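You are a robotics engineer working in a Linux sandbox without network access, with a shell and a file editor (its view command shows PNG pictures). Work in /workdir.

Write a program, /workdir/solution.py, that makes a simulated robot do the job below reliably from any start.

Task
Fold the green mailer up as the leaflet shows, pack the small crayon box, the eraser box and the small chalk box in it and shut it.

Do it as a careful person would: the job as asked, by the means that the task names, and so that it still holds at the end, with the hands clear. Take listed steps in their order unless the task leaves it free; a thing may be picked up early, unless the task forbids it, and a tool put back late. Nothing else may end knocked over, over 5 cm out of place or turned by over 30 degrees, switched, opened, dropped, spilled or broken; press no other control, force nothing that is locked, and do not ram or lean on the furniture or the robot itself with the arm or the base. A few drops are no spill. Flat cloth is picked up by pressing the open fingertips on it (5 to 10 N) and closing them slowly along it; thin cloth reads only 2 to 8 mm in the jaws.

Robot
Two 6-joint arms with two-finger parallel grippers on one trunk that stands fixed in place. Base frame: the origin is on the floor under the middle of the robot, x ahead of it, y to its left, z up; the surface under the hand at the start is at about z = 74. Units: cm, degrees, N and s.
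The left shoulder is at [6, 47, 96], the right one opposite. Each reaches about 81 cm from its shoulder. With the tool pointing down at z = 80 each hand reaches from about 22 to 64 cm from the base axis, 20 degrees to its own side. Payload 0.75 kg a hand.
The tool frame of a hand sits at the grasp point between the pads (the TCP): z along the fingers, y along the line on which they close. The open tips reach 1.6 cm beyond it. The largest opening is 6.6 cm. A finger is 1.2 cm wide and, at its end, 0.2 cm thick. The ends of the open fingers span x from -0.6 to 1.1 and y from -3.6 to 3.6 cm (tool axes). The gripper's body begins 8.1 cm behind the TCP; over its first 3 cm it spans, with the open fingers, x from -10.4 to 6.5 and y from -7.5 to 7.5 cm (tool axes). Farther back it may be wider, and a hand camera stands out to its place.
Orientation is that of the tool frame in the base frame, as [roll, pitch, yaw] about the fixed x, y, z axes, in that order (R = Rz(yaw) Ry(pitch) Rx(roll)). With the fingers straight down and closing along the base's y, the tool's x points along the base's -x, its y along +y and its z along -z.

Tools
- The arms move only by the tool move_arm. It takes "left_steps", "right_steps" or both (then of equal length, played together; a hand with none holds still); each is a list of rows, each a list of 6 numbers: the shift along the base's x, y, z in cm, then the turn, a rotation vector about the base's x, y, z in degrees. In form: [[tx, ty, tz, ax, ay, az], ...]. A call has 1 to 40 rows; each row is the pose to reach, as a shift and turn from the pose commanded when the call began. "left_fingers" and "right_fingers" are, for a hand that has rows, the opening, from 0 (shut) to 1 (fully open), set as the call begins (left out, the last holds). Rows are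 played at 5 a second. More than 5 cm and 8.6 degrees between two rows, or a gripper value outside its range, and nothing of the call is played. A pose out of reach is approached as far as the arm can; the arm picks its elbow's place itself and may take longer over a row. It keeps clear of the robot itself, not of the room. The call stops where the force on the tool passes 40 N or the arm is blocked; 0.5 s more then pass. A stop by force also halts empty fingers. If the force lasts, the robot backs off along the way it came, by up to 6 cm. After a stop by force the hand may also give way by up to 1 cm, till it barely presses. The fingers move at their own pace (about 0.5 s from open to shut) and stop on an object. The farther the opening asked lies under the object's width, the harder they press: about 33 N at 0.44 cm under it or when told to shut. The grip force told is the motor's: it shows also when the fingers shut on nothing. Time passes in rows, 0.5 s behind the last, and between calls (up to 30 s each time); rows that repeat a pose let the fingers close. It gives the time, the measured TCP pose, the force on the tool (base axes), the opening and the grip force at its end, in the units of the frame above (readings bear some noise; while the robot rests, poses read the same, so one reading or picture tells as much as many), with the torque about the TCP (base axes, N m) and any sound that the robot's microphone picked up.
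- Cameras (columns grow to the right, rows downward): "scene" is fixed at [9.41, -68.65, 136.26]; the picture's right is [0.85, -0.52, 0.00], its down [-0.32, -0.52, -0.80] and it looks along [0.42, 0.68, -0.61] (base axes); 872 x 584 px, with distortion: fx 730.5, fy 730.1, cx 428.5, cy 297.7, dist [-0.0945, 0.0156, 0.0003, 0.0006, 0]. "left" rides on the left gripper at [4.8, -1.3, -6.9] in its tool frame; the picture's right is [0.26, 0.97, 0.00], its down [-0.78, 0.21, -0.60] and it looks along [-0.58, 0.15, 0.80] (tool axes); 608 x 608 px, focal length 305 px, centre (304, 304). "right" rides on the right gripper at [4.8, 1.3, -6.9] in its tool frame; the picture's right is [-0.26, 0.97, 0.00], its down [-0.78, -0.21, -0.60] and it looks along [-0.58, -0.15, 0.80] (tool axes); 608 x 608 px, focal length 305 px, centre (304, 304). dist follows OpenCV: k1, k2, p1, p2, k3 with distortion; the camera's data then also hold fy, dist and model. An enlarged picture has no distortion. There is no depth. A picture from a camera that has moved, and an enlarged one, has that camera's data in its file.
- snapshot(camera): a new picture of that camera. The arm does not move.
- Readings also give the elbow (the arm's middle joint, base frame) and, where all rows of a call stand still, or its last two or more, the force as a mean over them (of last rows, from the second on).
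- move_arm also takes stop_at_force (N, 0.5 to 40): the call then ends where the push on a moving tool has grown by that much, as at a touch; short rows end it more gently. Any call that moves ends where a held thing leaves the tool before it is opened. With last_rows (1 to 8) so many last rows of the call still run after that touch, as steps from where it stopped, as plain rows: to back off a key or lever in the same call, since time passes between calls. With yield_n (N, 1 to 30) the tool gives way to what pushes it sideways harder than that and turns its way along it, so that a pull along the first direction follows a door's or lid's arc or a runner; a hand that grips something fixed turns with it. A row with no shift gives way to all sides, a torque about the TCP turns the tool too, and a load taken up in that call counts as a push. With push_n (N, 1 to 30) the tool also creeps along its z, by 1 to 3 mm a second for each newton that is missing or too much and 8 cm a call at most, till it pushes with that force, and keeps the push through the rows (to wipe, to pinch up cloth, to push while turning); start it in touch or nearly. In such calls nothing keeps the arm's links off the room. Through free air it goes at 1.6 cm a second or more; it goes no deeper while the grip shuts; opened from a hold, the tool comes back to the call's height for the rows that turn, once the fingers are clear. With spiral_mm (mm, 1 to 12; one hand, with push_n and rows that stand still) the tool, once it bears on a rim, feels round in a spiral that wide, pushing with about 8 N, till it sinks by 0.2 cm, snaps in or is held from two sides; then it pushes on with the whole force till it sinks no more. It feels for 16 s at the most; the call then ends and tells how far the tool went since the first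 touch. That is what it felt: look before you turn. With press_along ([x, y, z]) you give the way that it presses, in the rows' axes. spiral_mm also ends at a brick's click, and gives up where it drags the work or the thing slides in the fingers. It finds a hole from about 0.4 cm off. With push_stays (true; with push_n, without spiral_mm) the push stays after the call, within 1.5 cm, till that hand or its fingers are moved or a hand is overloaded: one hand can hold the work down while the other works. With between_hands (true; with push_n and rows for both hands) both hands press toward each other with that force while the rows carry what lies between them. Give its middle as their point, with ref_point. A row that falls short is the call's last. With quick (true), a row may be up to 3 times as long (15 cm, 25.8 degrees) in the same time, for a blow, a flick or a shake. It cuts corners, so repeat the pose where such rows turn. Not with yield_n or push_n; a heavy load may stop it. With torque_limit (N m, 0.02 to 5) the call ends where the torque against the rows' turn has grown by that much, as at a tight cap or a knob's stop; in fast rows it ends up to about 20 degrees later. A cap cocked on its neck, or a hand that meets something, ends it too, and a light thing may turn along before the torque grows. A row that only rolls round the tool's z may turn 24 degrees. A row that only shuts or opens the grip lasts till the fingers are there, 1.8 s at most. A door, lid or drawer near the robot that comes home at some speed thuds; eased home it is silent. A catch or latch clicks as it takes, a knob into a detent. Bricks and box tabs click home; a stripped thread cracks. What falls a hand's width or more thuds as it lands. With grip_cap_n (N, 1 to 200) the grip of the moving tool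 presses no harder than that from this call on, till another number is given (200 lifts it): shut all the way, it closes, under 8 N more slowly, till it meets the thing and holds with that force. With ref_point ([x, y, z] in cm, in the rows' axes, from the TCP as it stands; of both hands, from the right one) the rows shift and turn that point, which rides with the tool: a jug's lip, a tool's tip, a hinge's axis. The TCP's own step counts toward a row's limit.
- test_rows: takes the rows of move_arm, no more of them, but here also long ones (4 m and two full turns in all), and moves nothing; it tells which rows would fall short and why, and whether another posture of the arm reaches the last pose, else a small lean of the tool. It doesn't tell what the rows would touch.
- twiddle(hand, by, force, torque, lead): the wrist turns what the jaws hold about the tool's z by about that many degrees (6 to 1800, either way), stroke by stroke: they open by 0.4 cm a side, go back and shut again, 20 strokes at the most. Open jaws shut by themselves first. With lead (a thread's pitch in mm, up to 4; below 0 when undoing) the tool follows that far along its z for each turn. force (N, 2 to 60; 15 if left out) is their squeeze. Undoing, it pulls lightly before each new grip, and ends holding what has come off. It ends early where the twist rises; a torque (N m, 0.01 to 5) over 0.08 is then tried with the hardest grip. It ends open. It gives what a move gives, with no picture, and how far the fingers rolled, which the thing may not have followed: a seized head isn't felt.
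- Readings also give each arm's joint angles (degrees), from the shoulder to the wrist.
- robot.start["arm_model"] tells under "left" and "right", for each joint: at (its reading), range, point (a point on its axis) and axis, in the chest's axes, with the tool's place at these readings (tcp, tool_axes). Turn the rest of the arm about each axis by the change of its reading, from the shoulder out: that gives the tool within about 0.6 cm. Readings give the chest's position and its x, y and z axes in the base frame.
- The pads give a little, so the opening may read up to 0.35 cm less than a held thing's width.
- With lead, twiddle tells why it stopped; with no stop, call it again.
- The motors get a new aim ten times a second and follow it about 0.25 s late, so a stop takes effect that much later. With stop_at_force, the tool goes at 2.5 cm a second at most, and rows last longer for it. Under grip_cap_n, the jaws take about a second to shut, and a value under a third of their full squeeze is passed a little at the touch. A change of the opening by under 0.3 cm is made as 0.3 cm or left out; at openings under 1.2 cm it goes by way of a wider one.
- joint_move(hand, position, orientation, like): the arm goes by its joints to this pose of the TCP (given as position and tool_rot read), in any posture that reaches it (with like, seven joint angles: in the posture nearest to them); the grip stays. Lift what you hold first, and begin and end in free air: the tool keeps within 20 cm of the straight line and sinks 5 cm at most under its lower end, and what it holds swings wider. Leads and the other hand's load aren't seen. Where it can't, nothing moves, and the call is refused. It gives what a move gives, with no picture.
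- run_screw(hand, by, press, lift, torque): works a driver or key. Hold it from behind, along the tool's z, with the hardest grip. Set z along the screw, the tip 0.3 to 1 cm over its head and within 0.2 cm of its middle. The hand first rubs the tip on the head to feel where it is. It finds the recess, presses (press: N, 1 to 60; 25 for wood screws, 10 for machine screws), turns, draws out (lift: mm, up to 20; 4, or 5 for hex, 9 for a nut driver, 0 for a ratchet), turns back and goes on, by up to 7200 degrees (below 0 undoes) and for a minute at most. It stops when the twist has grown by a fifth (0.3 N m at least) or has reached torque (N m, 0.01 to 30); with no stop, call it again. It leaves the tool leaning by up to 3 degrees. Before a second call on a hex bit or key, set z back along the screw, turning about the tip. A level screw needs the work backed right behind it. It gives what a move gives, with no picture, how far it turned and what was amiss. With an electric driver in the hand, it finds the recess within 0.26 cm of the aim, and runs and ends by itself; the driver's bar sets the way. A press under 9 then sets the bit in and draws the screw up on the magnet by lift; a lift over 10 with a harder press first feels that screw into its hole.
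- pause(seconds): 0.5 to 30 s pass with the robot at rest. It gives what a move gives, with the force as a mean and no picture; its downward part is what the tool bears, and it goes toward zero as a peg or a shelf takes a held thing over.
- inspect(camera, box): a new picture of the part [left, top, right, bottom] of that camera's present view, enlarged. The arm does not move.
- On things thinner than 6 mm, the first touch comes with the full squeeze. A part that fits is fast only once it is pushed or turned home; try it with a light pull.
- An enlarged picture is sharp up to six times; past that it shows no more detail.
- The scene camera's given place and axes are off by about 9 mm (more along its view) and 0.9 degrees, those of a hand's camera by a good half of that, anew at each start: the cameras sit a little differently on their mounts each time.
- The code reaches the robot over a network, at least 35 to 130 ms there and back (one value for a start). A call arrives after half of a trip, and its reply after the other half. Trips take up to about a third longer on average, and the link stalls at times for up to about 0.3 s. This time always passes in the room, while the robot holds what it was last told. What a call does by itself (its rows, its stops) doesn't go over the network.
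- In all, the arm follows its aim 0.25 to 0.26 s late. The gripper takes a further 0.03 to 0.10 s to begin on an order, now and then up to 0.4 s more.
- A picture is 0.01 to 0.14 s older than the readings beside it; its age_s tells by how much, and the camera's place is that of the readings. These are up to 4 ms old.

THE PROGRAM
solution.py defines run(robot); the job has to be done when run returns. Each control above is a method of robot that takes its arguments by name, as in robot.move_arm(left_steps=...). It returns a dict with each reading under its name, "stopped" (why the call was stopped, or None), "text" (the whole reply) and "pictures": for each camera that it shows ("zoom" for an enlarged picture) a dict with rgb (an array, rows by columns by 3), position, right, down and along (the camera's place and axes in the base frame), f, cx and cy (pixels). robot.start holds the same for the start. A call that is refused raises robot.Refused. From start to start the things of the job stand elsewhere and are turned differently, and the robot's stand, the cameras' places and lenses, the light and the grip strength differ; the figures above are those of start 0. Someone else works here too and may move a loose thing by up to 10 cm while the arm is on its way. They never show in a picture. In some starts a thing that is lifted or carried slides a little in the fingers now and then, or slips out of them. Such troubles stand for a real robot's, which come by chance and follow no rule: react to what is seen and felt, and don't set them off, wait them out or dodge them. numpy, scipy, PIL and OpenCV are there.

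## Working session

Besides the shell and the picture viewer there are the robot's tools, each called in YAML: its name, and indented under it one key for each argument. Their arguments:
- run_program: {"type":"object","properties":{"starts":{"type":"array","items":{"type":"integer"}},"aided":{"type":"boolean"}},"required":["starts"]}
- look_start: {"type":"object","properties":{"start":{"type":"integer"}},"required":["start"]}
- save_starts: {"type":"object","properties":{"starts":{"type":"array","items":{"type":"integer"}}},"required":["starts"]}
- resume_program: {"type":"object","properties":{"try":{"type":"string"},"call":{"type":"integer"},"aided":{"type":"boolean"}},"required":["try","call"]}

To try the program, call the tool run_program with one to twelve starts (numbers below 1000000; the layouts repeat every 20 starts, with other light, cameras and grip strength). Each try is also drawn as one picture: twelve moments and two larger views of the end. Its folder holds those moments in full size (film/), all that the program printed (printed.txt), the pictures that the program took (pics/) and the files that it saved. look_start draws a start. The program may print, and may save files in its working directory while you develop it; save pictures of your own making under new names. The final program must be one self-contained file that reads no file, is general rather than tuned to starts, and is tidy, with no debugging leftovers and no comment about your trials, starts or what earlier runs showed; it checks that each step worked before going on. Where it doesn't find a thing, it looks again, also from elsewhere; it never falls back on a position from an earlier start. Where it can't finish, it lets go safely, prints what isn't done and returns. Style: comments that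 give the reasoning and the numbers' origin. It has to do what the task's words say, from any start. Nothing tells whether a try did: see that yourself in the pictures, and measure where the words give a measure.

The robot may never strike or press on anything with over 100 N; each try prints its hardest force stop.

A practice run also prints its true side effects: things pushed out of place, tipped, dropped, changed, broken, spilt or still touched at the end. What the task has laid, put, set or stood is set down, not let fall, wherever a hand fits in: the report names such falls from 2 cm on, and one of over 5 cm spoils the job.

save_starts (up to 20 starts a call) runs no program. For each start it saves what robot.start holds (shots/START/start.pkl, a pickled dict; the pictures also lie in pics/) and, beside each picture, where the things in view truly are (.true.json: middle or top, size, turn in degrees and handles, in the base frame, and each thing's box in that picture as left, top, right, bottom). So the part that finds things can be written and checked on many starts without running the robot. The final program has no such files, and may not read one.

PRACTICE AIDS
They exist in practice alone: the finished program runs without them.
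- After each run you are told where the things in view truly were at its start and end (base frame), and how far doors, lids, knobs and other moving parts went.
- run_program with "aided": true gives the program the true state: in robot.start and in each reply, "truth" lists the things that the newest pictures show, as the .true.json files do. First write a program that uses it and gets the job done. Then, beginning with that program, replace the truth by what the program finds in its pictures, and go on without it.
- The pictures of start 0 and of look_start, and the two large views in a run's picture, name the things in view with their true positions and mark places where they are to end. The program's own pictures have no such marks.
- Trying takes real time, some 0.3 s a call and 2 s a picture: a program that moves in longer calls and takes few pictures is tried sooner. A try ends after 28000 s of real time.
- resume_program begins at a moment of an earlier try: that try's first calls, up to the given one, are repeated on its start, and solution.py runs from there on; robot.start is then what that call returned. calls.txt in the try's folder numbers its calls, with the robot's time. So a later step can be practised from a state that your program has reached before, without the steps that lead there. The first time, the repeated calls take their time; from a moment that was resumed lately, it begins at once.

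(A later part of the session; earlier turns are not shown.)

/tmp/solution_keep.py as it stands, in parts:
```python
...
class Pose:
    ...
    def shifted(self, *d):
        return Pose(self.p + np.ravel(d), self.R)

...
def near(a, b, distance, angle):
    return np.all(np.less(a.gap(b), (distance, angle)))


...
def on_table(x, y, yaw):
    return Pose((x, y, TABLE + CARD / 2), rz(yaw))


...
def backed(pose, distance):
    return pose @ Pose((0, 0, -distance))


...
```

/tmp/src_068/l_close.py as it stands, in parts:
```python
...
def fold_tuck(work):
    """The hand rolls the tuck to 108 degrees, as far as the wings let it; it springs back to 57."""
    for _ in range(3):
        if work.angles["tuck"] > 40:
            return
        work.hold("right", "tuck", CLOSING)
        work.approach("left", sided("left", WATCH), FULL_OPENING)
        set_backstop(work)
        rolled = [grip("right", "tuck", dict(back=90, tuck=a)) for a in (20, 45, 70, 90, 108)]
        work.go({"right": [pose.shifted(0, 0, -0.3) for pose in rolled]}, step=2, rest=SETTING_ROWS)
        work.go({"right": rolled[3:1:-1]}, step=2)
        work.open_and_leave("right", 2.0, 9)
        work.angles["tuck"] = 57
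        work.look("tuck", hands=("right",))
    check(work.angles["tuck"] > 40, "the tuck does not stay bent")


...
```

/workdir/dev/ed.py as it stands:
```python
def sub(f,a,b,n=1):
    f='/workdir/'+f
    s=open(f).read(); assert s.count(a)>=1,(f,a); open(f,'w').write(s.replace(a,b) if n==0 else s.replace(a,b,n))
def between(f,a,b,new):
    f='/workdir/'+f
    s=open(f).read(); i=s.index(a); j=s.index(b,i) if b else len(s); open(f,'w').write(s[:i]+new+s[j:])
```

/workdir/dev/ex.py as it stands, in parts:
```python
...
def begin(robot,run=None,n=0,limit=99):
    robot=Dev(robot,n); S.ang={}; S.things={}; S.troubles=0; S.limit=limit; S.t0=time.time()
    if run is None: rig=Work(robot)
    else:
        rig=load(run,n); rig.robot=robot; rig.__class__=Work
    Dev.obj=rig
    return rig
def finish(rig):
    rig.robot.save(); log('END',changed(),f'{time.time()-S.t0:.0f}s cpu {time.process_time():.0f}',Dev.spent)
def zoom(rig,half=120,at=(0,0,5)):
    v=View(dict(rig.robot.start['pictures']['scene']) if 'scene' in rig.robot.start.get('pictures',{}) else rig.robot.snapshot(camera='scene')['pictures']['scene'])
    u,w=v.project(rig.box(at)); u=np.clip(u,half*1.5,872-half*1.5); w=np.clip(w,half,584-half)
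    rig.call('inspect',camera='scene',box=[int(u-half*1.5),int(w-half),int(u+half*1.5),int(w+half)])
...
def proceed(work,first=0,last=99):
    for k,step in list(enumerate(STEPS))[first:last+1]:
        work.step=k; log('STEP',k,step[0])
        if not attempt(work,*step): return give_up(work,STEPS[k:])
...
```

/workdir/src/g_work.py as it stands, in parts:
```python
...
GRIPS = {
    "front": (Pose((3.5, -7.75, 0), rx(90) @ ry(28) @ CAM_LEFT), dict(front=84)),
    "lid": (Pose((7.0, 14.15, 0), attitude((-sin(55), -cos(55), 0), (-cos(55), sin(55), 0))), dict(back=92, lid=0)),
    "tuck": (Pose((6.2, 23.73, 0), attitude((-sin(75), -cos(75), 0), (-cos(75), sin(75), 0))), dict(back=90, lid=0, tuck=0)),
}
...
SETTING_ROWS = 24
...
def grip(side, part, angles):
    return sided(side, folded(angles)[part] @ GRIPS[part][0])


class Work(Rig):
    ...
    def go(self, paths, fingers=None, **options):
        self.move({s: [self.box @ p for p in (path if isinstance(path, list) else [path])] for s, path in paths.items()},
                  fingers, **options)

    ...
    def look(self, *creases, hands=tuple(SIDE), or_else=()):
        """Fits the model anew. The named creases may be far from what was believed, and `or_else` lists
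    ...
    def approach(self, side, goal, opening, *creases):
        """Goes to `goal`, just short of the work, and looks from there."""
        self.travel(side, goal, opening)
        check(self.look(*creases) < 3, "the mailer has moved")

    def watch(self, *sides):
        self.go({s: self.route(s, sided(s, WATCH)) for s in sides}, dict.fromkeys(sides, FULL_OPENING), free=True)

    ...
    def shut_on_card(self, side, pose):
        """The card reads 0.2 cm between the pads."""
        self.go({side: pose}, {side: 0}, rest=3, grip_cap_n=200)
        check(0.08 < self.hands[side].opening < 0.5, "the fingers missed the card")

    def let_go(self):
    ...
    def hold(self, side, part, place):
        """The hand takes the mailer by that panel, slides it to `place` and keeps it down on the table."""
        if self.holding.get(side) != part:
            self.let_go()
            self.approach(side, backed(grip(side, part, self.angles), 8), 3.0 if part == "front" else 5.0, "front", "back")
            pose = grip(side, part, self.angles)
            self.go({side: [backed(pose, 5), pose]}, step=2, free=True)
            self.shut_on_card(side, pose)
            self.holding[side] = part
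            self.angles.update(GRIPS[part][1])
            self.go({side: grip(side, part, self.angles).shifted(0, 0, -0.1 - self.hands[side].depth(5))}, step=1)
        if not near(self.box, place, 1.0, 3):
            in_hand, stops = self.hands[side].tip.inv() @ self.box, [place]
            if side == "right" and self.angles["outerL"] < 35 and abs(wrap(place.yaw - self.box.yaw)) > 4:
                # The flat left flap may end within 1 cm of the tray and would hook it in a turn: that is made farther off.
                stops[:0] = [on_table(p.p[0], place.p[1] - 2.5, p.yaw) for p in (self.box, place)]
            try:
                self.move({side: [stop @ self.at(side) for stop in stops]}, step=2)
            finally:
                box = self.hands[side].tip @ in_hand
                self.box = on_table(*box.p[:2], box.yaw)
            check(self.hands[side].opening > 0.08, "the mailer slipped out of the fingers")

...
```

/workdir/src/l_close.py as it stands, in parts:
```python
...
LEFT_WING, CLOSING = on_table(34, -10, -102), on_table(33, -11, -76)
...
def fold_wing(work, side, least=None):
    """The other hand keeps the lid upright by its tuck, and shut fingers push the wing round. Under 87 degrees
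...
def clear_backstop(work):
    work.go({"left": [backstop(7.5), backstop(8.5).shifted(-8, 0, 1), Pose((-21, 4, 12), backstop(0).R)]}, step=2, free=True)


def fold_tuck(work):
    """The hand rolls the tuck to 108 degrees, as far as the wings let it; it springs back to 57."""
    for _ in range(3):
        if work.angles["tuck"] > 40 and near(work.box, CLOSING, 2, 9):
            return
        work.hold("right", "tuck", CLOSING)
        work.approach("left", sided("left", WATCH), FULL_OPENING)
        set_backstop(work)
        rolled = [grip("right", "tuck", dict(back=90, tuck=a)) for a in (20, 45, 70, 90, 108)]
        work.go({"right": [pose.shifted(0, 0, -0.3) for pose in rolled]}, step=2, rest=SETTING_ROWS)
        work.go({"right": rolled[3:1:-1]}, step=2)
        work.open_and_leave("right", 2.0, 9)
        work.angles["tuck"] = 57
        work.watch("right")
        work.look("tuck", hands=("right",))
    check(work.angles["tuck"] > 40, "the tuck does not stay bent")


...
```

```bash
cd /workdir; dev/lg 150 | sed -n 2,44p; grep -E "(eraser|crayon|chalk)\(" runs/102_start85/log.txt | sed -E 's/ (l|r) e\[.*w[0-9.]+//' | cut -c1-220 | head -20
```

```text
[485] watch:103 front=90 back=90 tuck=58 earBL=89 outerL=90 topL=94 innerL=86 wingL=91 innerR=86 wingR=93 mailer(34.0,-10.4,74.1,-72,0)
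[487] LOOK run:5 2 377 0.91 moved [0.2 -0.6] 0 off [-0.55 -0.31] 0.2 {'tuck': (59, 58), 'topL': (83, 94), 'innerL': (93, 86)}
[488] clear_backstop:60 earFL=89 outerR=90 topR=94
[493] LOOK hold:129 3 737 0.88 moved [-0.1 -0.2] 0 off [-0.74 -0.31] -1.0 {'topL': (82, 94), 'innerL': (93, 86), 'topR': (76, 94), 'innerR': (95, 86)}
[494] hold:131 earFR=89
[495] shut_on_card:113 r e[0 0.1 0] F[0 -1 1] w0.18 tuck=54
[496] hold:135 r e[0 0.1 0.4] F[-1 -3 5] w0.2 tuck=59
[497] hold:142 r e[0 0.2 0.3] F[0 3 0] w0.2 lid=7 tuck=51 mailer(32.0,-13.7,74.1,-71,0)
[498] open_and_leave:108 r e[0.1 0.1 0.1] F[0 -1 -2] w3.5 lid=1
[501] LOOK recover:165 1 259 0.96 moved [0 0.6] 0 off [-1.75 -0.65] -0.6 {'earFL': (80, 89), 'earBL': (80, 90), 'topL': (81, 94), 'innerL': (93, 86), 
[505] LOOK recover:167 3 798 0.93 moved [0 1] 0 off [-0.79 -0.28] -0.6 {'tuck': (54, 51), 'earFL': (80, 89), 'topL': (75, 94), 'innerL': (95, 86), 'wi
[505] STEP 14 shut the lid
[509] LOOK hold:129 3 777 0.93 moved [0 0] 0 off [-0.81 -0.26] -0.6 {'earFL': (80, 89), 'topL': (74, 94), 'innerL': (95, 86), 'wingL': (100, 91), 'top
[511] shut_on_card:113 r e[0 0.1 0] F[1 1 0] w0.18 tuck=54
[512] hold:135 r e[0 0.1 0.2] F[0 -3 3] w0.2 lid=-4 tuck=5 mailer(31.6,-13.8,74.1,-72,0)
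[513] hold:142 r e[0 0 0] F[0 -4 2] w0.2 tuck=12 mailer(31.2,-11.5,74.8,-75,7)
[516] LOOK fold_tuck:69 2 352 0.87 moved [-0.1 -2] 0 off [-0.43 -0.15] -0.8 {'tuck': (1, 12), 'earBL': (78, 89), 'topL': (74, 94), 'innerL': (95, 86),
[518] set_backstop:56 l e[0 0.1 -0.3] F[6 4 -2] w0.0 
[520] fold_tuck:72 r e[-0.3 -0.2 0.4] F[2 -5 8] w0.2 lid=8 tuck=100 mailer(31.8,-11.0,74.3,-73,1)
[521] fold_tuck:73 r e[-0.2 0 0] F[1 -1 -3] w0.2 lid=3 tuck=67
[522] open_and_leave:108 r e[-0.1 0.1 0] F[0 -2 2] w2.0 tuck=58
[526] LOOK fold_tuck:77 2 402 0.92 moved [-0.2 0.3] 2 off [-0.71 -0.24] -0.4 {'tuck': (59, 58), 'earFL': (77, 89), 'topL': (73, 94), 'innerL': (95, 86
[530] LOOK hold:129 3 492 0.88 moved [-0.1 0] 0 off [-0.79 -0.12] -0.6 {'front': (93, 90), 'back': (90, 90), 'earFL': (78, 89), 'earBL': (79, 89), 'to
[532] shut_on_card:113 r e[0 0.1 0] F[1 -2 1] w0.18 lid=0
[533] hold:135 r e[0 0.1 0.4] F[0 -3 4] w0.2 lid=-3 tuck=4
[534] hold:142 r e[-0.1 -0.1 0.2] F[-1 -3 3] w0.2 lid=-6 tuck=11 mailer(31.3,-11.4,74.6,-75,5)
[535] fold_tuck:69 tuck=17 mailer(29.6,-10.3,76.0,-76,13)
[537] LOOK fold_tuck:69 2 251 0.66 moved [-0.2 -2.7] 0 off [0.29 -1.27] 0.0 {'tuck': (3, 17), 'earFL': (77, 89), 'earBL': (78, 89), 'topL': (72, 94), 
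[538] set_backstop:55 earBR=89
[539] set_backstop:56 l e[-0.2 0.4 -0.3] F[7 4 -5] w0.0 
[541] fold_tuck:72 r e[-0.4 -0.2 0.3] F[0 -4 5] w0.2 lid=7 tuck=100 mailer(30.9,-11.1,74.1,-70,0)
[542] fold_tuck:73 r e[-0.3 -0.1 0] F[-1 1 -3] w0.2 tuck=65
[543] open_and_leave:108 r e[0 0.1 0.1] F[0 -2 2] w2.0 lid=1 tuck=59
[547] LOOK fold_tuck:77 2 426 0.89 moved [-0.1 0.3] 5 off [-0.71 -0.23] -0.9 {'earFL': (78, 89), 'topL': (72, 94), 'innerL': (95, 86), 'innerR': (97, 
[551] LOOK hold:129 3 479 0.84 moved [0 0] 0 off [-0.71 -0.18] -0.7 {'front': (92, 90), 'back': (92, 90), 'earFL': (78, 89), 'earBL': (79, 89), 'topL'
[553] shut_on_card:113 r e[0 0 0] F[1 1 2] w0.18 tuck=56
[554] hold:135 r e[0 0.1 0.4] F[-1 -3 3] w0.2 lid=-3 tuck=4
[555] hold:142 r e[-0.4 -0.3 0.1] F[-1 -3 3] w0.2 lid=-6 tuck=12 mailer(30.3,-11.7,74.8,-73,7)
[556] fold_tuck:69 tuck=18 mailer(29.3,-9.8,76.4,-76,15)
[558] LOOK fold_tuck:69 2 253 0.58 moved [-0.2 -2.3] -1 off [0.6 -1.65] -0.2 {'tuck': (2, 18), 'earFL': (77, 89), 'earBL': (79, 89), 'topL': (71, 94),
[560] set_backstop:56 l e[-0.2 0.4 -0.2] F[7 4 -4] w0.0 
[562] fold_tuck:72 r e[-0.4 -0.1 0.3] F[0 -4 6] w0.2 lid=6 tuck=101 mailer(30.7,-11.1,74.1,-68,0)
[563] fold_tuck:73 r e[-0.3 -0.1 0] F[0 -1 -2] w0.2 tuck=64
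[485] watch:103  front=90 back=90 tuck=58 earBL=89 outerL=90 topL=94 innerL=86 wingL=91 innerR=86 wingR=93 mailer(34.0,-10.4,74.1,-72,0) crayon(34.3,-10.1,75.1,19,0) eraser(36.0,-15.2,75.1,19,0) chalk(33.1,-5.6,75.1,18,0
[497] hold:142 lid=7 tuck=51 mailer(32.0,-13.7,74.1,-71,0) crayon(32.2,-13.3,75.1,19,0) eraser(34.0,-18.4,75.1,20,0) chalk(31.0,-8.8,75.1,19,0)
[512] hold:135 lid=-4 tuck=5 mailer(31.6,-13.8,74.1,-72,0) crayon(31.8,-13.4,75.1,19,0) eraser(33.6,-18.5,75.1,19,0) chalk(30.6,-8.9,75.1,18,0)
[513] hold:142 tuck=12 mailer(31.2,-11.5,74.8,-75,7) crayon(31.6,-11.1,75.8,15,7) eraser(33.0,-16.3,75.7,16,7) chalk(30.7,-6.5,75.7,14,7)
[520] fold_tuck:72 lid=8 tuck=100 mailer(31.8,-11.0,74.3,-73,1) crayon(32.1,-10.7,75.3,18,1) eraser(33.7,-15.8,75.2,18,1) chalk(31.0,-6.1,75.2,17,1)
[534] hold:142 lid=-6 tuck=11 mailer(31.3,-11.4,74.6,-75,5) crayon(31.7,-11.1,75.6,16,5) eraser(33.1,-16.3,75.5,16,5) chalk(30.7,-6.5,75.5,15,5)
[535] fold_tuck:69  tuck=17 mailer(29.6,-10.3,76.0,-76,13) crayon(30.2,-10.0,76.9,15,13) eraser(32.1,-15.3,76.3,16,13) chalk(29.4,-5.4,77.2,16,13)
[541] fold_tuck:72 lid=7 tuck=100 mailer(30.9,-11.1,74.1,-70,0) crayon(31.2,-10.7,75.1,20,0) eraser(33.7,-15.8,75.1,21,0) chalk(29.9,-6.2,75.1,21,0)
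[555] hold:142 lid=-6 tuck=12 mailer(30.3,-11.7,74.8,-73,7) crayon(30.8,-11.2,75.7,17,7) eraser(33.0,-16.5,75.6,18,7) chalk(29.7,-6.7,75.7,18,7)
[556] fold_tuck:69  tuck=18 mailer(29.3,-9.8,76.4,-76,15) crayon(29.9,-9.5,77.3,15,15) eraser(32.7,-15.0,76.2,15,15) chalk(29.1,-4.9,77.7,16,15)
[562] fold_tuck:72 lid=6 tuck=101 mailer(30.7,-11.1,74.1,-68,0) crayon(31.0,-10.7,75.1,22,0) eraser(34.5,-15.8,75.1,22,0) chalk(29.5,-6.2,75.1,22,0)
```

```bash
cd /workdir; cat > /tmp/e.py <<'EOF'
from ed import *
sub('src/l_close.py','''        if work.angles["tuck"] > 40 and near(work.box, CLOSING, 2, 9):
''','''        if work.angles["tuck"] > 40:
''')
sub('src/g_work.py','''            self.angles.update(GRIPS[part][1])
''','''            if part == "tuck" and self.angles["tuck"] > 30:
                # The spring of a bent tuck outweighs the mailer and would swing it up, so the bend is taken out first.
                back = [grip(side, part, dict(back=90, tuck=a)).shifted(0, 0, -0.35) for a in (30, 0, -35)]
                self.go({side: back}, step=2, rest=SETTING_ROWS)
            self.angles.update(GRIPS[part][1])
''')
EOF
dev/py /tmp/e.py
cat > solution.py <<'EOF'
import sys; sys.path.insert(0,'/workdir/dev')
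from ex import *
def run(robot):
    work=begin(robot,'090_start85',484,limit=0)
    work.watch("right"); work.look("tuck",hands=("right",))
    clear_backstop(work); work.watch("left")
    try:
        GRIPS["tuck"][1]["tuck"]=58; work.angles["tuck"]=58
        work.approach("right", backed(grip("right","tuck",work.angles),8),5.0)
        pose=grip("right","tuck",work.angles); work.go({"right":[backed(pose,5),pose]},step=2,free=True); work.shut_on_card("right",pose); work.holding["right"]="tuck"
        work.hold("right","tuck",on_table(31,-12,-72))
        work.let_go(); GRIPS["tuck"][1]["tuck"]=0
        work.look("lid","tuck")
        for side in SIDE: fold_wing(work,side,92)
        proceed(work,14,14)
    except SystemExit: pass
    finally: zoom(work,80); finish(work)
EOF
```

```text
(no output)
```

resume_program:
  try: "090_start85"
  call: 484
  aided: true

```text
start 85: the program ran to its end; ended at 1134 s after 79 calls; force stops 0; side effects: none; picture: runs/103_start85/film.png
truly, at the start (base frame, cm): green mailer middle [39.0, -13.7, 74.1], turned -60.0 degrees; small crayon box middle [53.8, 33.5, 75.2], turned -33.0 degrees; green mailer inside top [39.3, -13.5, 74.3], turned -60.0 degrees; eraser box middle [48.7, 26.5, 75.2], turned -33.0 degrees; small chalk box middle [44.0, 20.1, 75.2], turned -33.0 degrees; green mailer front wall middle [32.1, -17.7, 74.1], turned to 0.0 degrees (shut 90.0, open 0.0); green mailer left outer wall middle [32.8, -3.1, 74.1], turned to -0.0 degrees (shut 90.0, open 0.0); green mailer left front ear middle [26.5, -8.0, 74.1], turned to -0.0 degrees (shut 90.0, open 0.0); green mailer left wall top middle [31.1, -0.3, 74.1], turned to -0.0 degrees (shut 90.0, open 0.0); green mailer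 back wall middle [45.9, -9.6, 74.1], turned to -0.0 degrees (shut 90.0, open 0.0); green mailer left back ear middle [40.1, 0.0, 74.1], turned to 0.0 degrees (shut 90.0, open 0.0); green mailer left inner wall middle [29.5, 2.4, 74.1], turned to -0.0 degrees (shut 90.0, open 0.0); supply tray middle [48.7, 26.5, 74.5], turned -36.0 degrees; green mailer right front ear middle [37.8, -27.4, 74.1], turned to -0.0 degrees (shut 90.0, open 0.0); green mailer right outer wall middle [45.2, -24.2, 74.1], turned to -0.0 degrees (shut 90.0, open 0.0); green mailer lid middle [52.7, -5.6, 74.1], turned to -0.0 degrees (shut 90.0, open 0.0)
truly, at the end (base frame, cm): green mailer middle [34.9, -10.4, 74.1], turned -73.0 degrees; small crayon box middle [35.1, -10.1, 75.1], turned 17.0 degrees; green mailer inside top [35.3, -10.3, 74.3], turned -73.0 degrees; eraser box middle [36.8, -15.3, 75.1], turned 18.0 degrees; small chalk box middle [34.1, -5.5, 75.1], turned 16.0 degrees; green mailer back wall middle [39.8, -8.9, 77.1], turned to 90.2 degrees (shut 90.0, open 0.0); green mailer lid middle [39.7, -9.0, 84.9], turned to 1.4 degrees (shut 90.0, open 0.0); green mailer left back ear middle [35.1, -0.9, 76.9], turned to 89.4 degrees (shut 90.0, open 0.0); green mailer left inner wall middle [32.4, -2.1, 77.1], turned to 85.6 degrees (shut 90.0, open 0.0); green mailer left lid wing middle [35.3, -1.8, 84.9], turned to 91.3 degrees (shut 90.0, open 0.0); green mailer left wall top middle [32.3, -1.8, 79.9], turned to 93.7 degrees (shut 90.0, open 0.0); green mailer left outer wall middle [32.2, -1.4, 77.1], turned to 89.5 degrees (shut 90.0, open 0.0); green mailer right lid wing middle [40.0, -17.2, 84.9], turned to 96.6 degrees (shut 90.0, open 0.0); green mailer left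 front ear middle [29.5, -2.6, 76.9], turned to 89.4 degrees (shut 90.0, open 0.0); green mailer front wall middle [30.0, -11.9, 77.0], turned to 89.9 degrees (shut 90.0, open 0.0); green mailer right inner wall middle [37.4, -18.7, 77.1], turned to 85.8 degrees (shut 90.0, open 0.0)
truly, parts that move: green mailer front wall turns from 90 (shut) to 0 (open) degrees: 0 at the start, 0 to 89.9 on the way, 89.9 at the end; green mailer left outer wall turns from 90 (shut) to 0 (open) degrees: -0 at the start, -0 to 89.5 on the way, 89.5 at the end; green mailer left front ear turns from 90 (shut) to 0 (open) degrees: -0 at the start, -0 to 89.4 on the way, 89.4 at the end; green mailer left wall top turns from 90 (shut) to 0 (open) degrees: -0 at the start, -0 to 93.8 on the way, 93.7 at the end; green mailer back wall turns from 90 (shut) to 0 (open) degrees: -0 at the start, -0 to 91.3 on the way, 90.2 at the end; green mailer left back ear turns from 90 (shut) to 0 (open) degrees: 0 at the start, 0 to 89.4 on the way, 89.4 at the end; green mailer left inner wall turns from 90 (shut) to 0 (open) degrees: -0 at the start, -0 to 85.6 on the way, 85.6 at the end; green mailer right front ear turns from 90 (shut) to 0 (open) degrees: -0 at the start, -0 to 89.4 on the way, 89.4 at the end
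Trouble at 'shut the lid': move_arm was refused: row 4 steps farther than a row can; nothing moved
```

```bash
cd /workdir; dev/lg 140 | tail -70
```

```text
103_start85
[485] watch:103 front=90 back=90 tuck=58 earBL=89 outerL=90 topL=94 innerL=86 wingL=91 innerR=86 wingR=93 mailer(34.0,-10.4,74.1,-72,0)
[487] LOOK run:5 2 379 0.91 moved [0.2 -0.6] 0 off [-0.56 -0.31] 0.3 {'tuck': (59, 58), 'topL': (83, 94), 'innerL': (93, 86)}
[488] clear_backstop:60 earFL=89 outerR=90 topR=94
[493] LOOK run:9 3 751 0.89 moved [-0.1 -0.2] 0 off [-0.72 -0.31] -0.9 {'topL': (82, 94), 'innerL': (93, 86), 'topR': (76, 94), 'innerR': (9
[494] run:10 earFR=89
[495] shut_on_card:113 r e[0 0.1 0] F[1 2 0] w0.2 tuck=55
[496] hold:146 r e[0.1 0.2 0] F[0 4 -2] w0.18 lid=4 tuck=51 mailer(32.4,-11.5,74.1,-72,0)
[497] open_and_leave:108 r e[0 -0.1 0] F[0 3 -3] w3.48 lid=1
[502] LOOK run:13 3 742 0.88 moved [0.1 0.8] 0 off [-0.53 -0.38] -0.8 {'tuck': (49, 51), 'topL': (81, 94), 'innerL': (93, 86), 'topR': (75, 
[506] LOOK hold:129 3 751 0.89 moved [-0.1 -0.2] 0 off [-0.74 -0.37] -0.7 {'earBL': (80, 89), 'topL': (81, 94), 'innerL': (94, 86), 'topR': 
[508] shut_on_card:113 r e[0 0 0] F[-1 -3 2] w0.2 
[510] hold:137 r e[0 0.2 0.4] F[0 -2 4] w0.2 lid=-2 tuck=-32
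[511] hold:139 r e[0 0.1 0.5] F[0 3 2] w0.18 tuck=2
[512] hold:146 r e[-0.1 0.1 0.5] F[2 2 1] w0.2 lid=2 tuck=-2 mailer(35.2,-9.7,74.1,-100,0)
[515] LOOK fold_wing:31 2 518 0.99 moved [0.1 0.4] 1 off [-0.83 -0.34] -0.6 {'earFL': (80, 89), 'topL': (81, 94), 'innerL': (94, 86), 'wingL
[516] open_and_leave:108 r e[0 0 0] F[1 1 -3] w3.5 
[522] LOOK hold:129 3 828 0.85 moved [0 0.2] 0 off [-0.67 -0.39] -1.1 {'topL': (80, 94), 'innerL': (94, 86), 'topR': (73, 94), 'innerR': (96
[524] shut_on_card:113 l e[0.1 0 0.2] F[3 4 0] w0.18 
[525] hold:139 l e[0.1 0.1 0.8] F[-3 -5 6] w0.18 lid=-2 tuck=2
[526] hold:146 l e[0 0.3 0.7] F[2 4 0] w0.2 lid=4 tuck=-5 mailer(35.0,-10.3,74.1,-76,0)
[529] LOOK fold_wing:31 2 462 0.96 moved [-0.2 1.1] 0 off [-0.87 -0.26] 0.0 {'earFL': (78, 89), 'topL': (79, 94), 'innerL': (94, 86), 'topR'
[531] fold_wing:40 r e[0.1 0 0] F[-1 4 -1] w0.0 wingR=98
[532] fold_wing:40 r e[0.1 0 -0.1] F[0 3 -2] w0.0 wingR=135
[533] fold_wing:40 r e[-0.1 -0.1 -0.1] F[2 -2 -1] w0.0 wingR=161
[534] fold_wing:41 r e[-0.2 -0.1 0] F[1 -4 1] w0.0 
[535] fold_wing:43 wingR=97
[536] hold:146 l e[-0.1 0.7 0.6] F[2 3 0] w0.2 lid=7 tuck=-8
[539] LOOK fold_wing:31 2 421 0.95 moved [-0.1 0.6] 1 off [-0.77 -0.27] 0.2 {'earFL': (78, 89), 'topL': (79, 94), 'innerL': (94, 86), 'topR'
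[539] STEP 14 shut the lid
[540] open_and_leave:108 l e[0 0 0] F[4 2 -3] w3.5 lid=1 tuck=-5
[546] LOOK hold:129 3 910 0.93 moved [0.1 0] 0 off [-0.77 -0.33] 0.3 {'earFL': (79, 89), 'topL': (78, 94), 'innerL': (94, 86), 'topR': (73, 
[548] shut_on_card:113 r e[0 0 -0.1] F[1 -4 1] w0.18 tuck=-2
[549] hold:139 r e[-0.1 0 0.3] F[1 -5 4] w0.18 tuck=1 mailer(34.9,-10.3,74.1,-74,0)
[550] hold:146 r e[0 0.2 0.3] F[0 5 -1] w0.18 tuck=-3 mailer(34.7,-10.5,74.2,-76,0)
[553] LOOK fold_tuck:69 2 475 0.98 moved [0 0.8] 0 off [-0.67 -0.33] -0.1 {'earFL': (79, 89), 'topL': (78, 94), 'innerL': (94, 86), 'topR': 
[555] set_backstop:56 l e[0.1 -0.1 -0.2] F[8 5 -4] w0.0 
[557] fold_tuck:72 r e[-0.3 -0.1 0.4] F[2 -5 6] w0.2 lid=5 tuck=100 mailer(35.1,-10.3,74.2,-73,0)
[558] fold_tuck:73 r e[-0.2 0 0] F[0 -1 0] w0.2 lid=3 tuck=67
[559] open_and_leave:108 r e[0 0 0.1] F[0 -2 1] w2.0 tuck=58
[560] TROUBLE move_arm was refused: row 4 steps farther than a row can; nothing moved
[562] END 235s cpu 6 {'move_arm': array([51 , 199.81]), 'snapshot': array([26 , 28.31]), 'inspect': array([1 , 1.09])}
```

```bash
cd /workdir; ls; ls dev; ls src; wc -l src/*; cat src/d_hands.py
```

```text
dev
old
pics
runs
shots
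solution.py
src
start0
tab.py
tab2.py
__pycache__
allmap.py
build.py
cal1.py
cal2.py
cal_005_start17.pkl
cal_005_start2.pkl
col.py
dv.py
ed.py
ends.py
ex.py
fing.py
fing2.py
fit.py
h_cage.py
harness_full.py
inside.py
kin.py
lag.py
lay.py
lg
lib0.py
lk.py
ls
model.py
mont.py
pic.py
py
rect.py
rect2.py
reg.py
shape.py
t_find.py
t_items.py
top.py
top2.py
vw.py
__pycache__
a_geometry.py
b_mailer.py
c_vision.py
d_hands.py
e_rig.py
f_survey.py
g_work.py
h_walls.py
i_sides.py
j_items.py
k_pack.py
l_close.py
z_run.py
      0 src/__pycache__
    148 src/a_geometry.py
    100 src/b_mailer.py
    283 src/c_vision.py
    143 src/d_hands.py
    110 src/e_rig.py
     80 src/f_survey.py
    171 src/g_work.py
    221 src/h_walls.py
    190 src/i_sides.py
     84 src/j_items.py
    245 src/k_pack.py
    181 src/l_close.py
     60 src/z_run.py
   2016 total
from c_vision import *

# ----------------------------------------------------------------------------------------------
# The hands: where they truly are, and how to get them where they should be
# ----------------------------------------------------------------------------------------------
# All planning is done for the "tip" pose: the tool's axes, with the origin in the middle between
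# the very ends of the fingers.

NOMINAL_TIP = Pose((0.35, 0, 1.7))

# The ends of the fingers' rail, the camera, and the bracket opposite to it.
GRIPPER_CORNERS = np.array([(x, y, -9.3) for x in (-2.8, 2) for y in (-7.5, 7.5)] + [(6.1, 0, -9.6), (-11.5, 0, -12)])

# Standard deviations of what differs anew at each start: joint zeros (degrees), the arm's foot and
# the camera's mount (cm, degrees).
ERROR_SPREAD = np.r_[[1.0, 1.0, 1.0, 2.5, 2.5, 3.0], [0.6] * 3, [0.4] * 3, [0.6] * 3, [0.6] * 3]


def give(side, q):
    """How far each joint sags under the arm's weight, and how far friction makes it trail its command
    (degrees; fitted to commands and readings). The shoulder's grow with the arm's overhang."""
    overhang = np.linalg.norm((forward(side, q)((0, 0, -11)) - shoulder(side))[:2]) / 50
    return vec(0, 1.4 * overhang, 0.41, 0, 0, 0), vec(0.34, 0.06 + 0.7 * overhang, 0.46, 0.13, 0.1, 0.32)


class Hand:
    """Commands lead the joints by what they sag and trail. The commanded pose, which the robot doesn't
    tell, and a factor on the friction are learnt from the readings."""

    def __init__(self, side, reply):
        self.side = side
        self.errors = np.zeros(len(ERROR_SPREAD))
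        self.take(reply)
        self.mount = self.reading.inv() @ View(reply["pictures"][side]).pose
        self.tip_in_camera = self.mount.inv() @ NOMINAL_TIP
        self.friction = 1.0
        self.doubt = np.diag([0] * 6 + [0.2]) ** 2
        self.halted()

    def take(self, reply):
        roll, pitch, yaw = reply[self.side + "_tool_rot"]
        self.reading = Pose(reply[self.side + "_position"], rz(yaw) @ ry(pitch) @ rx(roll))
        self.joints = inverse(self.side, self.reading)
        self.opening = reply[self.side + "_grip_width"]
        self.force = vec(*reply.get(self.side + "_mean force", reply[self.side + "_force"]))

    def foot(self, errors):
        at = Pose(shoulder(self.side))
        return at @ nudge(errors[6:12]) @ at.inv()

    def camera_at(self, joints, errors=None):
        e = self.errors if errors is None else errors
        return self.foot(e) @ forward(self.side, joints + e[:6]) @ self.mount @ nudge(e[12:])

    @property
    def tip(self):
        return self.camera_at(self.joints) @ self.tip_in_camera

    def tool_for(self, tip):
        return self.foot(self.errors).inv() @ tip @ (self.mount @ nudge(self.errors[12:]) @ self.tip_in_camera).inv()

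    def joints_for(self, tip):
        return inverse(self.side, self.tool_for(tip)) - self.errors[:6]

    def swing(self, start, goal):
        """Waypoints on the way that the joints take by themselves: it turns the wrist the way that it can."""
        a, b = self.joints_for(start), self.joints_for(goal)
        n = 1 + int(np.abs(b - a).max() / 30)
        return [Pose(start.toward(goal, k / n).p, (self.camera_at(a + (b - a) * k / n) @ self.tip_in_camera).R)
                for k in range(1, n + 1)]

    def reaches(self, tip):
        """Short of the stretched elbow (60.6 cm), of the straight wrist, of the rolls' stops and of
        the robot's platform, which ends at x = 17 and z = 83."""
        q, (x, _, z) = self.joints_for(tip), tip(GRIPPER_CORNERS).T
        return (wrist_distance(self.side, self.tool_for(tip)) < 59 and q[1] < 66 and 14 < q[4] < 122
                and max(abs(q[3]), abs(q[5])) < 170 and np.all((x > 18.7) | (z > 84.7)))

    def depth(self, force):
        """How far below a thing the aim has to lie to press on it with that force. The soft shoulder
        gives 36 N a cm with the hand 32 cm out, and a quarter of that twice as far out."""
        return force * np.sum((self.aim.p - shoulder(self.side))[:2] ** 2) / 36000

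    def rows(self, tips):
        """The rows of a call that takes the tip through `tips`, which count as commanded from now on."""
        before, first, rows = self.joints_for(self.aim), self.command, []
        for tip in tips:
            q = self.joints_for(tip)
            sag, play = give(self.side, q)
            self.lead = np.clip(self.lead + (q - before) / 0.08, -1, 1)
            self.command = forward(self.side, q - sag + self.lead * play * self.friction)
            rows.append([*map(float, self.command.p - first.p), *map(float, rotvec(self.command.R @ first.R.T))])
            before = q
        way = vec(1, 0.3) @ self.aim.gap(tips[-1])
        self.doubt += np.diag(vec(1, 1, 1.5, 2, 2, 2, 0.2) * (0.025 + 0.002 * way)) ** 2
        self.aim = tips[-1]
        return rows

    def learn(self):
        """At rest in free air: a Kalman step on how far the reading is from the expected one."""
        def apart(a, b):
            return np.r_[a.p - b.p, rotvec(b.R.T @ a.R)]

        q = self.joints_for(self.aim)
        sag, play = give(self.side, q)
        expected = forward(self.side, q)
        H = np.c_[np.eye(6), apart(forward(self.side, q - np.trunc(self.lead) * play), expected)]
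        gain = self.doubt @ H.T @ np.linalg.inv(H @ self.doubt @ H.T + np.diag([0.07] * 3 + [0.25] * 3) ** 2)
        x = gain @ apart(self.reading, expected)
        self.doubt -= gain @ H @ self.doubt
        self.command = Pose(self.command.p + x[:3], self.command.R @ rot(x[3:6]))
        self.friction = np.clip(self.friction + x[6], 0.5, 1.6)
        self.aim = self.tip

    def halted(self):
        """After a stop the command is anchored anew, so that it holds the hand where it has got to."""
        self.command = forward(self.side, self.joints - give(self.side, self.joints)[0])
        self.aim, self.lead = self.tip, np.zeros(6)
        self.doubt += np.diag([0.5] * 3 + [0.7] * 3 + [0]) ** 2


def calibrate(hands, sightings, blank):
    """Least squares for both arms' errors and the blank's pose. A sighting is (side, joint readings,
    the camera's pose over the blank as the picture gives it, weights of that pose)."""
    n = len(ERROR_SPREAD)
    sides = list(hands)

    def split(x):
        return {s: x[3 + i * n:3 + (i + 1) * n] for i, s in enumerate(sides)}

    def misfit(x):
        errors, over = split(x), on_table(*x[:3]).inv()
        out = [e / ERROR_SPREAD for e in errors.values()]
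        for side, joints, seen, weights in sightings:
            camera = over @ hands[side].camera_at(joints, errors[side])
            out.append(weights @ np.r_[camera.p - seen.p, rotvec(camera.R @ seen.R.T)])
        return np.concatenate(out)

    start = np.r_[blank.p[:2], blank.yaw, np.concatenate([hands[s].errors for s in sides])]
    result = least_squares(misfit, start, loss="soft_l1", f_scale=2.0, max_nfev=25)
    for side, errors in split(result.x).items():
        hands[side].errors = errors
    return on_table(*result.x[:3])wc: src/__pycache__: Is a directory
```

```bash
cd /workdir; cat src/e_rig.py src/g_work.py
```

```text
from d_hands import *

# ----------------------------------------------------------------------------------------------
# Moving and looking
# ----------------------------------------------------------------------------------------------


class Trouble(Exception):
    """A step did not work."""


def check(condition, complaint):
    if not condition:
        raise Trouble(complaint)


def attitude(along, camera_side):
    """Tool axes with the fingers pointing `along` and the hand's camera toward `camera_side`."""
    z = unit(along)
    x = unit(np.asarray(camera_side, float) - z * (z @ np.asarray(camera_side, float)))
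    return np.c_[x, np.cross(z, x), z]


def backed(pose, distance):
    return pose @ Pose((0, 0, -distance))


def strides(length, step, first, last):
    """Shares of a leg done after each row. A path ends slowly, or the joints would coast on."""
    for n in range(1, 1000):
        k = np.arange(n)
        d = np.min([np.full(n, step), 1.2 + 1.2 * k if first else k + step, 0.35 + 0.7 * k[::-1] if last else k + step], 0)
        if d.sum() >= length:
            return np.cumsum(d) / d.sum()


class Rig:
    def __init__(self, robot):
        self.robot = robot
        self.hands = {side: Hand(side, robot.start) for side in SIDE}
        self.scene = View(robot.start["pictures"]["scene"]).pose
        self.holding = {}
        self.heard = ""

    def call(self, name, **arguments):
        try:
            reply = getattr(self.robot, name)(**arguments)
        except self.robot.Refused as refusal:
            raise Trouble(f"{name} was refused: {refusal}") from None
        if "left_position" in reply:
            for hand in self.hands.values():
                hand.take(reply)
        self.heard += "".join(line for line in reply.get("text", "").splitlines() if line.startswith("heard"))
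        return reply

    def move(self, paths, fingers=None, step=4.0, free=False, rest=0, **options):
        """Takes the hands' tips through their waypoints ({side: [poses]}) at `step` cm a row, then
        lets `rest` rows pass. `free` says that they end touching nothing."""
        paths = {s: p if isinstance(p, list) else [p] for s, p in paths.items()}
        legs = max(map(len, paths.values()))
        paths = {s: [self.hands[s].aim] * (1 + legs - len(p)) + p for s, p in paths.items()}
        tips = {s: [] for s in paths}
        for k in range(legs):
            # A row may go 5 cm or turn 8.6 degrees.
            length = np.max([p[k].gap(p[k + 1]) * vec(1, 5 / 8.6) for p in paths.values()])
            for s, p in paths.items():
                tips[s] += [p[k].toward(p[k + 1], t) for t in strides(length, step, k == 0, k == legs - 1)]
        tips = {s: t + t[-1:] * rest for s, t in tips.items()}
        grips = {s + "_fingers": float(np.clip(w / FULL_OPENING, 0, 1)) for s, w in (fingers or {}).items()}
        for _ in range(10):
            if any(tips.values()):
                tips = self.play(tips, {**grips, **options})
        check(not any(tips.values()), "the hands keep being stopped on their way")
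        for s in paths if free else ():
            self.hands[s].learn()

    def play(self, tips, options):
        """One call of at most 40 rows; returns the tip poses that are still to do."""
        before = {s: dict(vars(self.hands[s])) for s in tips}
        try:
            reply = self.call("move_arm", **{s + "_steps": self.hands[s].rows(t[:40]) for s, t in tips.items()}, **options)
        except Trouble:
            for s in tips:
                vars(self.hands[s]).update(before[s])
            raise
        stopped, count = reply["stopped"], len(next(iter(tips.values())))
        short = re.search(r"\(row (\d+):.*?short by ([\d.]+) cm and ([\d.]+) degrees", reply["text"])
        if not stopped and not short:
            return {s: t[40:] for s, t in tips.items()}
        ways = {s: tips.get(s, [self.hands[s].aim] * count) for s in (SIDE if stopped else tips)}
        for s in ways:
            self.hands[s].halted()
        if stopped:
            # Card that slides off a pushing finger counts as a lost load too: both hands then take up their ways again.
            lost = re.search(r"row (\d+) \((\w+) hand\): the held thing left", stopped)
            check(lost and lost[2] not in self.holding, stopped)
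            done = int(lost[1]) - 1
        else:
            # A row that falls short ends the call. If little is missing, the hands go on with the rows beyond it.
            check(float(short[2]) < 1.5 and float(short[3]) < 8, "a pose is out of reach")
            done = last = int(short[1]) - 1
            while done < count and all(near(t[done], t[last], 1.5, 4) for t in ways.values()):
                done += 1
        return {s: [self.hands[s].aim.toward(t[done], k) for k in (0.33, 0.67)] + t[done:]
                for s, t in ways.items() if done < count}

    def view(self, camera):
        view = View(self.call("snapshot", camera=camera)["pictures"][camera])
        view.pose = self.scene if camera == "scene" else self.hands[camera].camera_at(self.hands[camera].joints)
        return view
from f_survey import *

# ----------------------------------------------------------------------------------------------
# Working on the mailer. Poses from here on are in the mailer's axes; they are written for the
# right hand and mirrored for the left.
# ----------------------------------------------------------------------------------------------

END = {"left": "L", "right": "R"}

# Fingers straight down, named by the side that the hand's camera is on.
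CAM_LEFT, CAM_FRONT, CAM_RIGHT, CAM_BACK = (rz(a) @ DOWN for a in (0, 90, 180, -90))

# From here a hand's camera has the whole mailer in view, also with the lid upright.
WATCH = Pose((21, 0, 13), ry(25) @ CAM_RIGHT)

# Where a hand takes a panel to hold the mailer (flat coordinates), and the creases' angles then.
GRIPS = {
    "front": (Pose((3.5, -7.75, 0), rx(90) @ ry(28) @ CAM_LEFT), dict(front=84)),
    "lid": (Pose((7.0, 14.15, 0), attitude((-sin(55), -cos(55), 0), (-cos(55), sin(55), 0))), dict(back=92, lid=0)),
    "tuck": (Pose((6.2, 23.73, 0), attitude((-sin(75), -cos(75), 0), (-cos(75), sin(75), 0))), dict(back=90, lid=0, tuck=0)),
}

# A crease gives back a third of its fold, and takes about 5 s to set.
SETTING_ROWS = 24


def sided(side, pose):
    if side == "right":
        return pose
    mirror = np.diag([-1.0, 1, 1])
    return Pose(mirror @ pose.p, mirror @ pose.R @ np.diag([1.0, -1, 1]))


def finger_at(point, R, opening, outward):
    """Tip pose that puts the inner edge of one fingertip on `point`: that of the finger on the `outward` side."""
    y = R[:, 1] * np.sign(R[:, 1] @ np.asarray(outward, float))
    return Pose(np.asarray(point, float) - y * opening / 2, R)


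def grip(side, part, angles):
    return sided(side, folded(angles)[part] @ GRIPS[part][0])


class Work(Rig):
    """The robot and what it believes of the mailer: its pose `box` and its creases' `angles`."""

    def __init__(self, robot):
        super().__init__(robot)
        self.box, self.angles = None, dict.fromkeys(NAMES[1:], 0.0)
        self.cast, self.curled, self.laid = np.zeros(2), set(), set()

    def go(self, paths, fingers=None, **options):
        self.move({s: [self.box @ p for p in (path if isinstance(path, list) else [path])] for s, path in paths.items()},
                  fingers, **options)

    def at(self, side):
        return self.box.inv() @ self.hands[side].aim

    def tip(self, side):
        return self.box.inv() @ self.hands[side].tip

    def lag(self, side, most):
        """By how much a pushing hand stays behind its aim."""
        lag = self.at(side).p - self.tip(side).p
        return lag * min(1, most / (np.linalg.norm(lag) + 1e-9))

    def swing(self, side, start, goal):
        return [self.box.inv() @ p for p in self.hands[side].swing(self.box @ start, self.box @ goal)]

    def route(self, side, goal):
        """Waypoints to `goal` that do all turning beyond the hand's own end of the mailer."""
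        def outside(pose):
            x, y, z = sided(side, pose).p
            return Pose((-SIDE[side] * max(x, 21), max(y, -3), max(z, 11)), pose.R)

        start = outside(self.at(side))
        return [start] + self.swing(side, start, outside(goal)) + [goal]

    def travel(self, side, goal, opening):
        self.go({side: self.route(side, goal)}, {side: opening}, free=True)

    def look(self, *creases, hands=tuple(SIDE), or_else=()):
        """Fits the model anew. The named creases may be far from what was believed, and `or_else` lists
        other sets of angles that the last action may have left. Returns how far the mailer has moved."""
        views, fits = [self.view(c) for c in ("scene", *hands) if c not in self.holding], []
        for other in ({}, *or_else):
            pose, angles = climb(views, self.box, {**self.angles, **other}, creases)
            doubts = {n: 6 if n in creases else 2 for n in angles}
            fits.append(Fit([copy(v) for v in views], pose, angles, (0.6, 0.6, 0.01, 0.01, 0.01, 2), (0.1, 0.2), doubts))
        fit = max(fits, key=lambda f: f.support - len(f.against))
        note(self, views, creases, fits, fit)
        check(fit.support > 80 and fit.agreement > 0.5, "the mailer does not look as it should")
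        moved = vec(1, 0.2) @ self.box.gap(fit.pose)
        self.box, self.angles = on_table(*fit.pose.p[:2], fit.pose.yaw), fit.angles
        return moved

    def approach(self, side, goal, opening, *creases):
        """Goes to `goal`, just short of the work, and looks from there."""
        self.travel(side, goal, opening)
        check(self.look(*creases) < 3, "the mailer has moved")

    def watch(self, *sides):
        self.go({s: self.route(s, sided(s, WATCH)) for s in sides}, dict.fromkeys(sides, FULL_OPENING), free=True)

    def open_and_leave(self, side, opening, distance=8):
        tip = self.tip(side)
        self.holding.pop(side, None)
        self.go({side: tip}, {side: opening}, rest=2, grip_cap_n=200)
        self.go({side: backed(tip, distance)}, step=2, free=True)

    def shut_on_card(self, side, pose):
        """The card reads 0.2 cm between the pads."""
        self.go({side: pose}, {side: 0}, rest=3, grip_cap_n=200)
        check(0.08 < self.hands[side].opening < 0.5, "the fingers missed the card")

    def let_go(self):
        for side, part in list(self.holding.items()):
            if part == "front":
                # Friction keeps the wall up to 11 degrees beyond where it springs to: it is left at the inner end of that band.
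                self.go({side: [grip(side, part, dict(front=a)) for a in (92, 88)]}, step=1)
                self.angles["front"] = 86
            self.open_and_leave(side, 3.5)
            self.watch(side)

    def hold(self, side, part, place):
        """The hand takes the mailer by that panel, slides it to `place` and keeps it down on the table."""
        if self.holding.get(side) != part:
            self.let_go()
            self.approach(side, backed(grip(side, part, self.angles), 8), 3.0 if part == "front" else 5.0, "front", "back")
            pose = grip(side, part, self.angles)
            self.go({side: [backed(pose, 5), pose]}, step=2, free=True)
            self.shut_on_card(side, pose)
            self.holding[side] = part
            if part == "tuck" and self.angles["tuck"] > 30:
                # The spring of a bent tuck outweighs the mailer and would swing it up, so the bend is taken out first.
                back = [grip(side, part, dict(back=90, tuck=a)).shifted(0, 0, -0.35) for a in (30, 0, -35)]
                self.go({side: back}, step=2, rest=SETTING_ROWS)
            self.angles.update(GRIPS[part][1])
            self.go({side: grip(side, part, self.angles).shifted(0, 0, -0.1 - self.hands[side].depth(5))}, step=1)
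        if not near(self.box, place, 1.0, 3):
            in_hand, stops = self.hands[side].tip.inv() @ self.box, [place]
            if side == "right" and self.angles["outerL"] < 35 and abs(wrap(place.yaw - self.box.yaw)) > 4:
                # The flat left flap may end within 1 cm of the tray and would hook it in a turn: that is made farther off.
                stops[:0] = [on_table(p.p[0], place.p[1] - 2.5, p.yaw) for p in (self.box, place)]
            try:
                self.move({side: [stop @ self.at(side) for stop in stops]}, step=2)
            finally:
                box = self.hands[side].tip @ in_hand
                self.box = on_table(*box.p[:2], box.yaw)
            check(self.hands[side].opening > 0.08, "the mailer slipped out of the fingers")

    def withdraw(self):
        """Both hands let go of the mailer and draw back along their fingers, the holding one last."""
        for side in sorted(SIDE, key=lambda s: s in self.holding):
            x, y, z = self.tip(side).p
            if abs(x) < 20 and abs(y) < 27 and z < 22 or z < 6:
                self.open_and_leave(side, max(self.hands[side].opening, 2.5 * (self.hands[side].opening > 0.08)))
            self.holding.pop(side, None)

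    def recover(self):
        """After trouble the hands get clear, and the mailer is looked at afresh."""
        self.withdraw()
        if self.angles["back"] < 20:
            self.move({s: hand.swing(hand.aim, park(s)) for s, hand in self.hands.items()}, free=True)
            blank, share = find_blank([self.view("scene")])
            self.box = blank if share > 0.6 else self.box
        else:
            with suppress(Trouble):
                self.look(*NAMES[1:], hands=())
            self.watch(*SIDE)
        self.look(*NAMES[1:])
```

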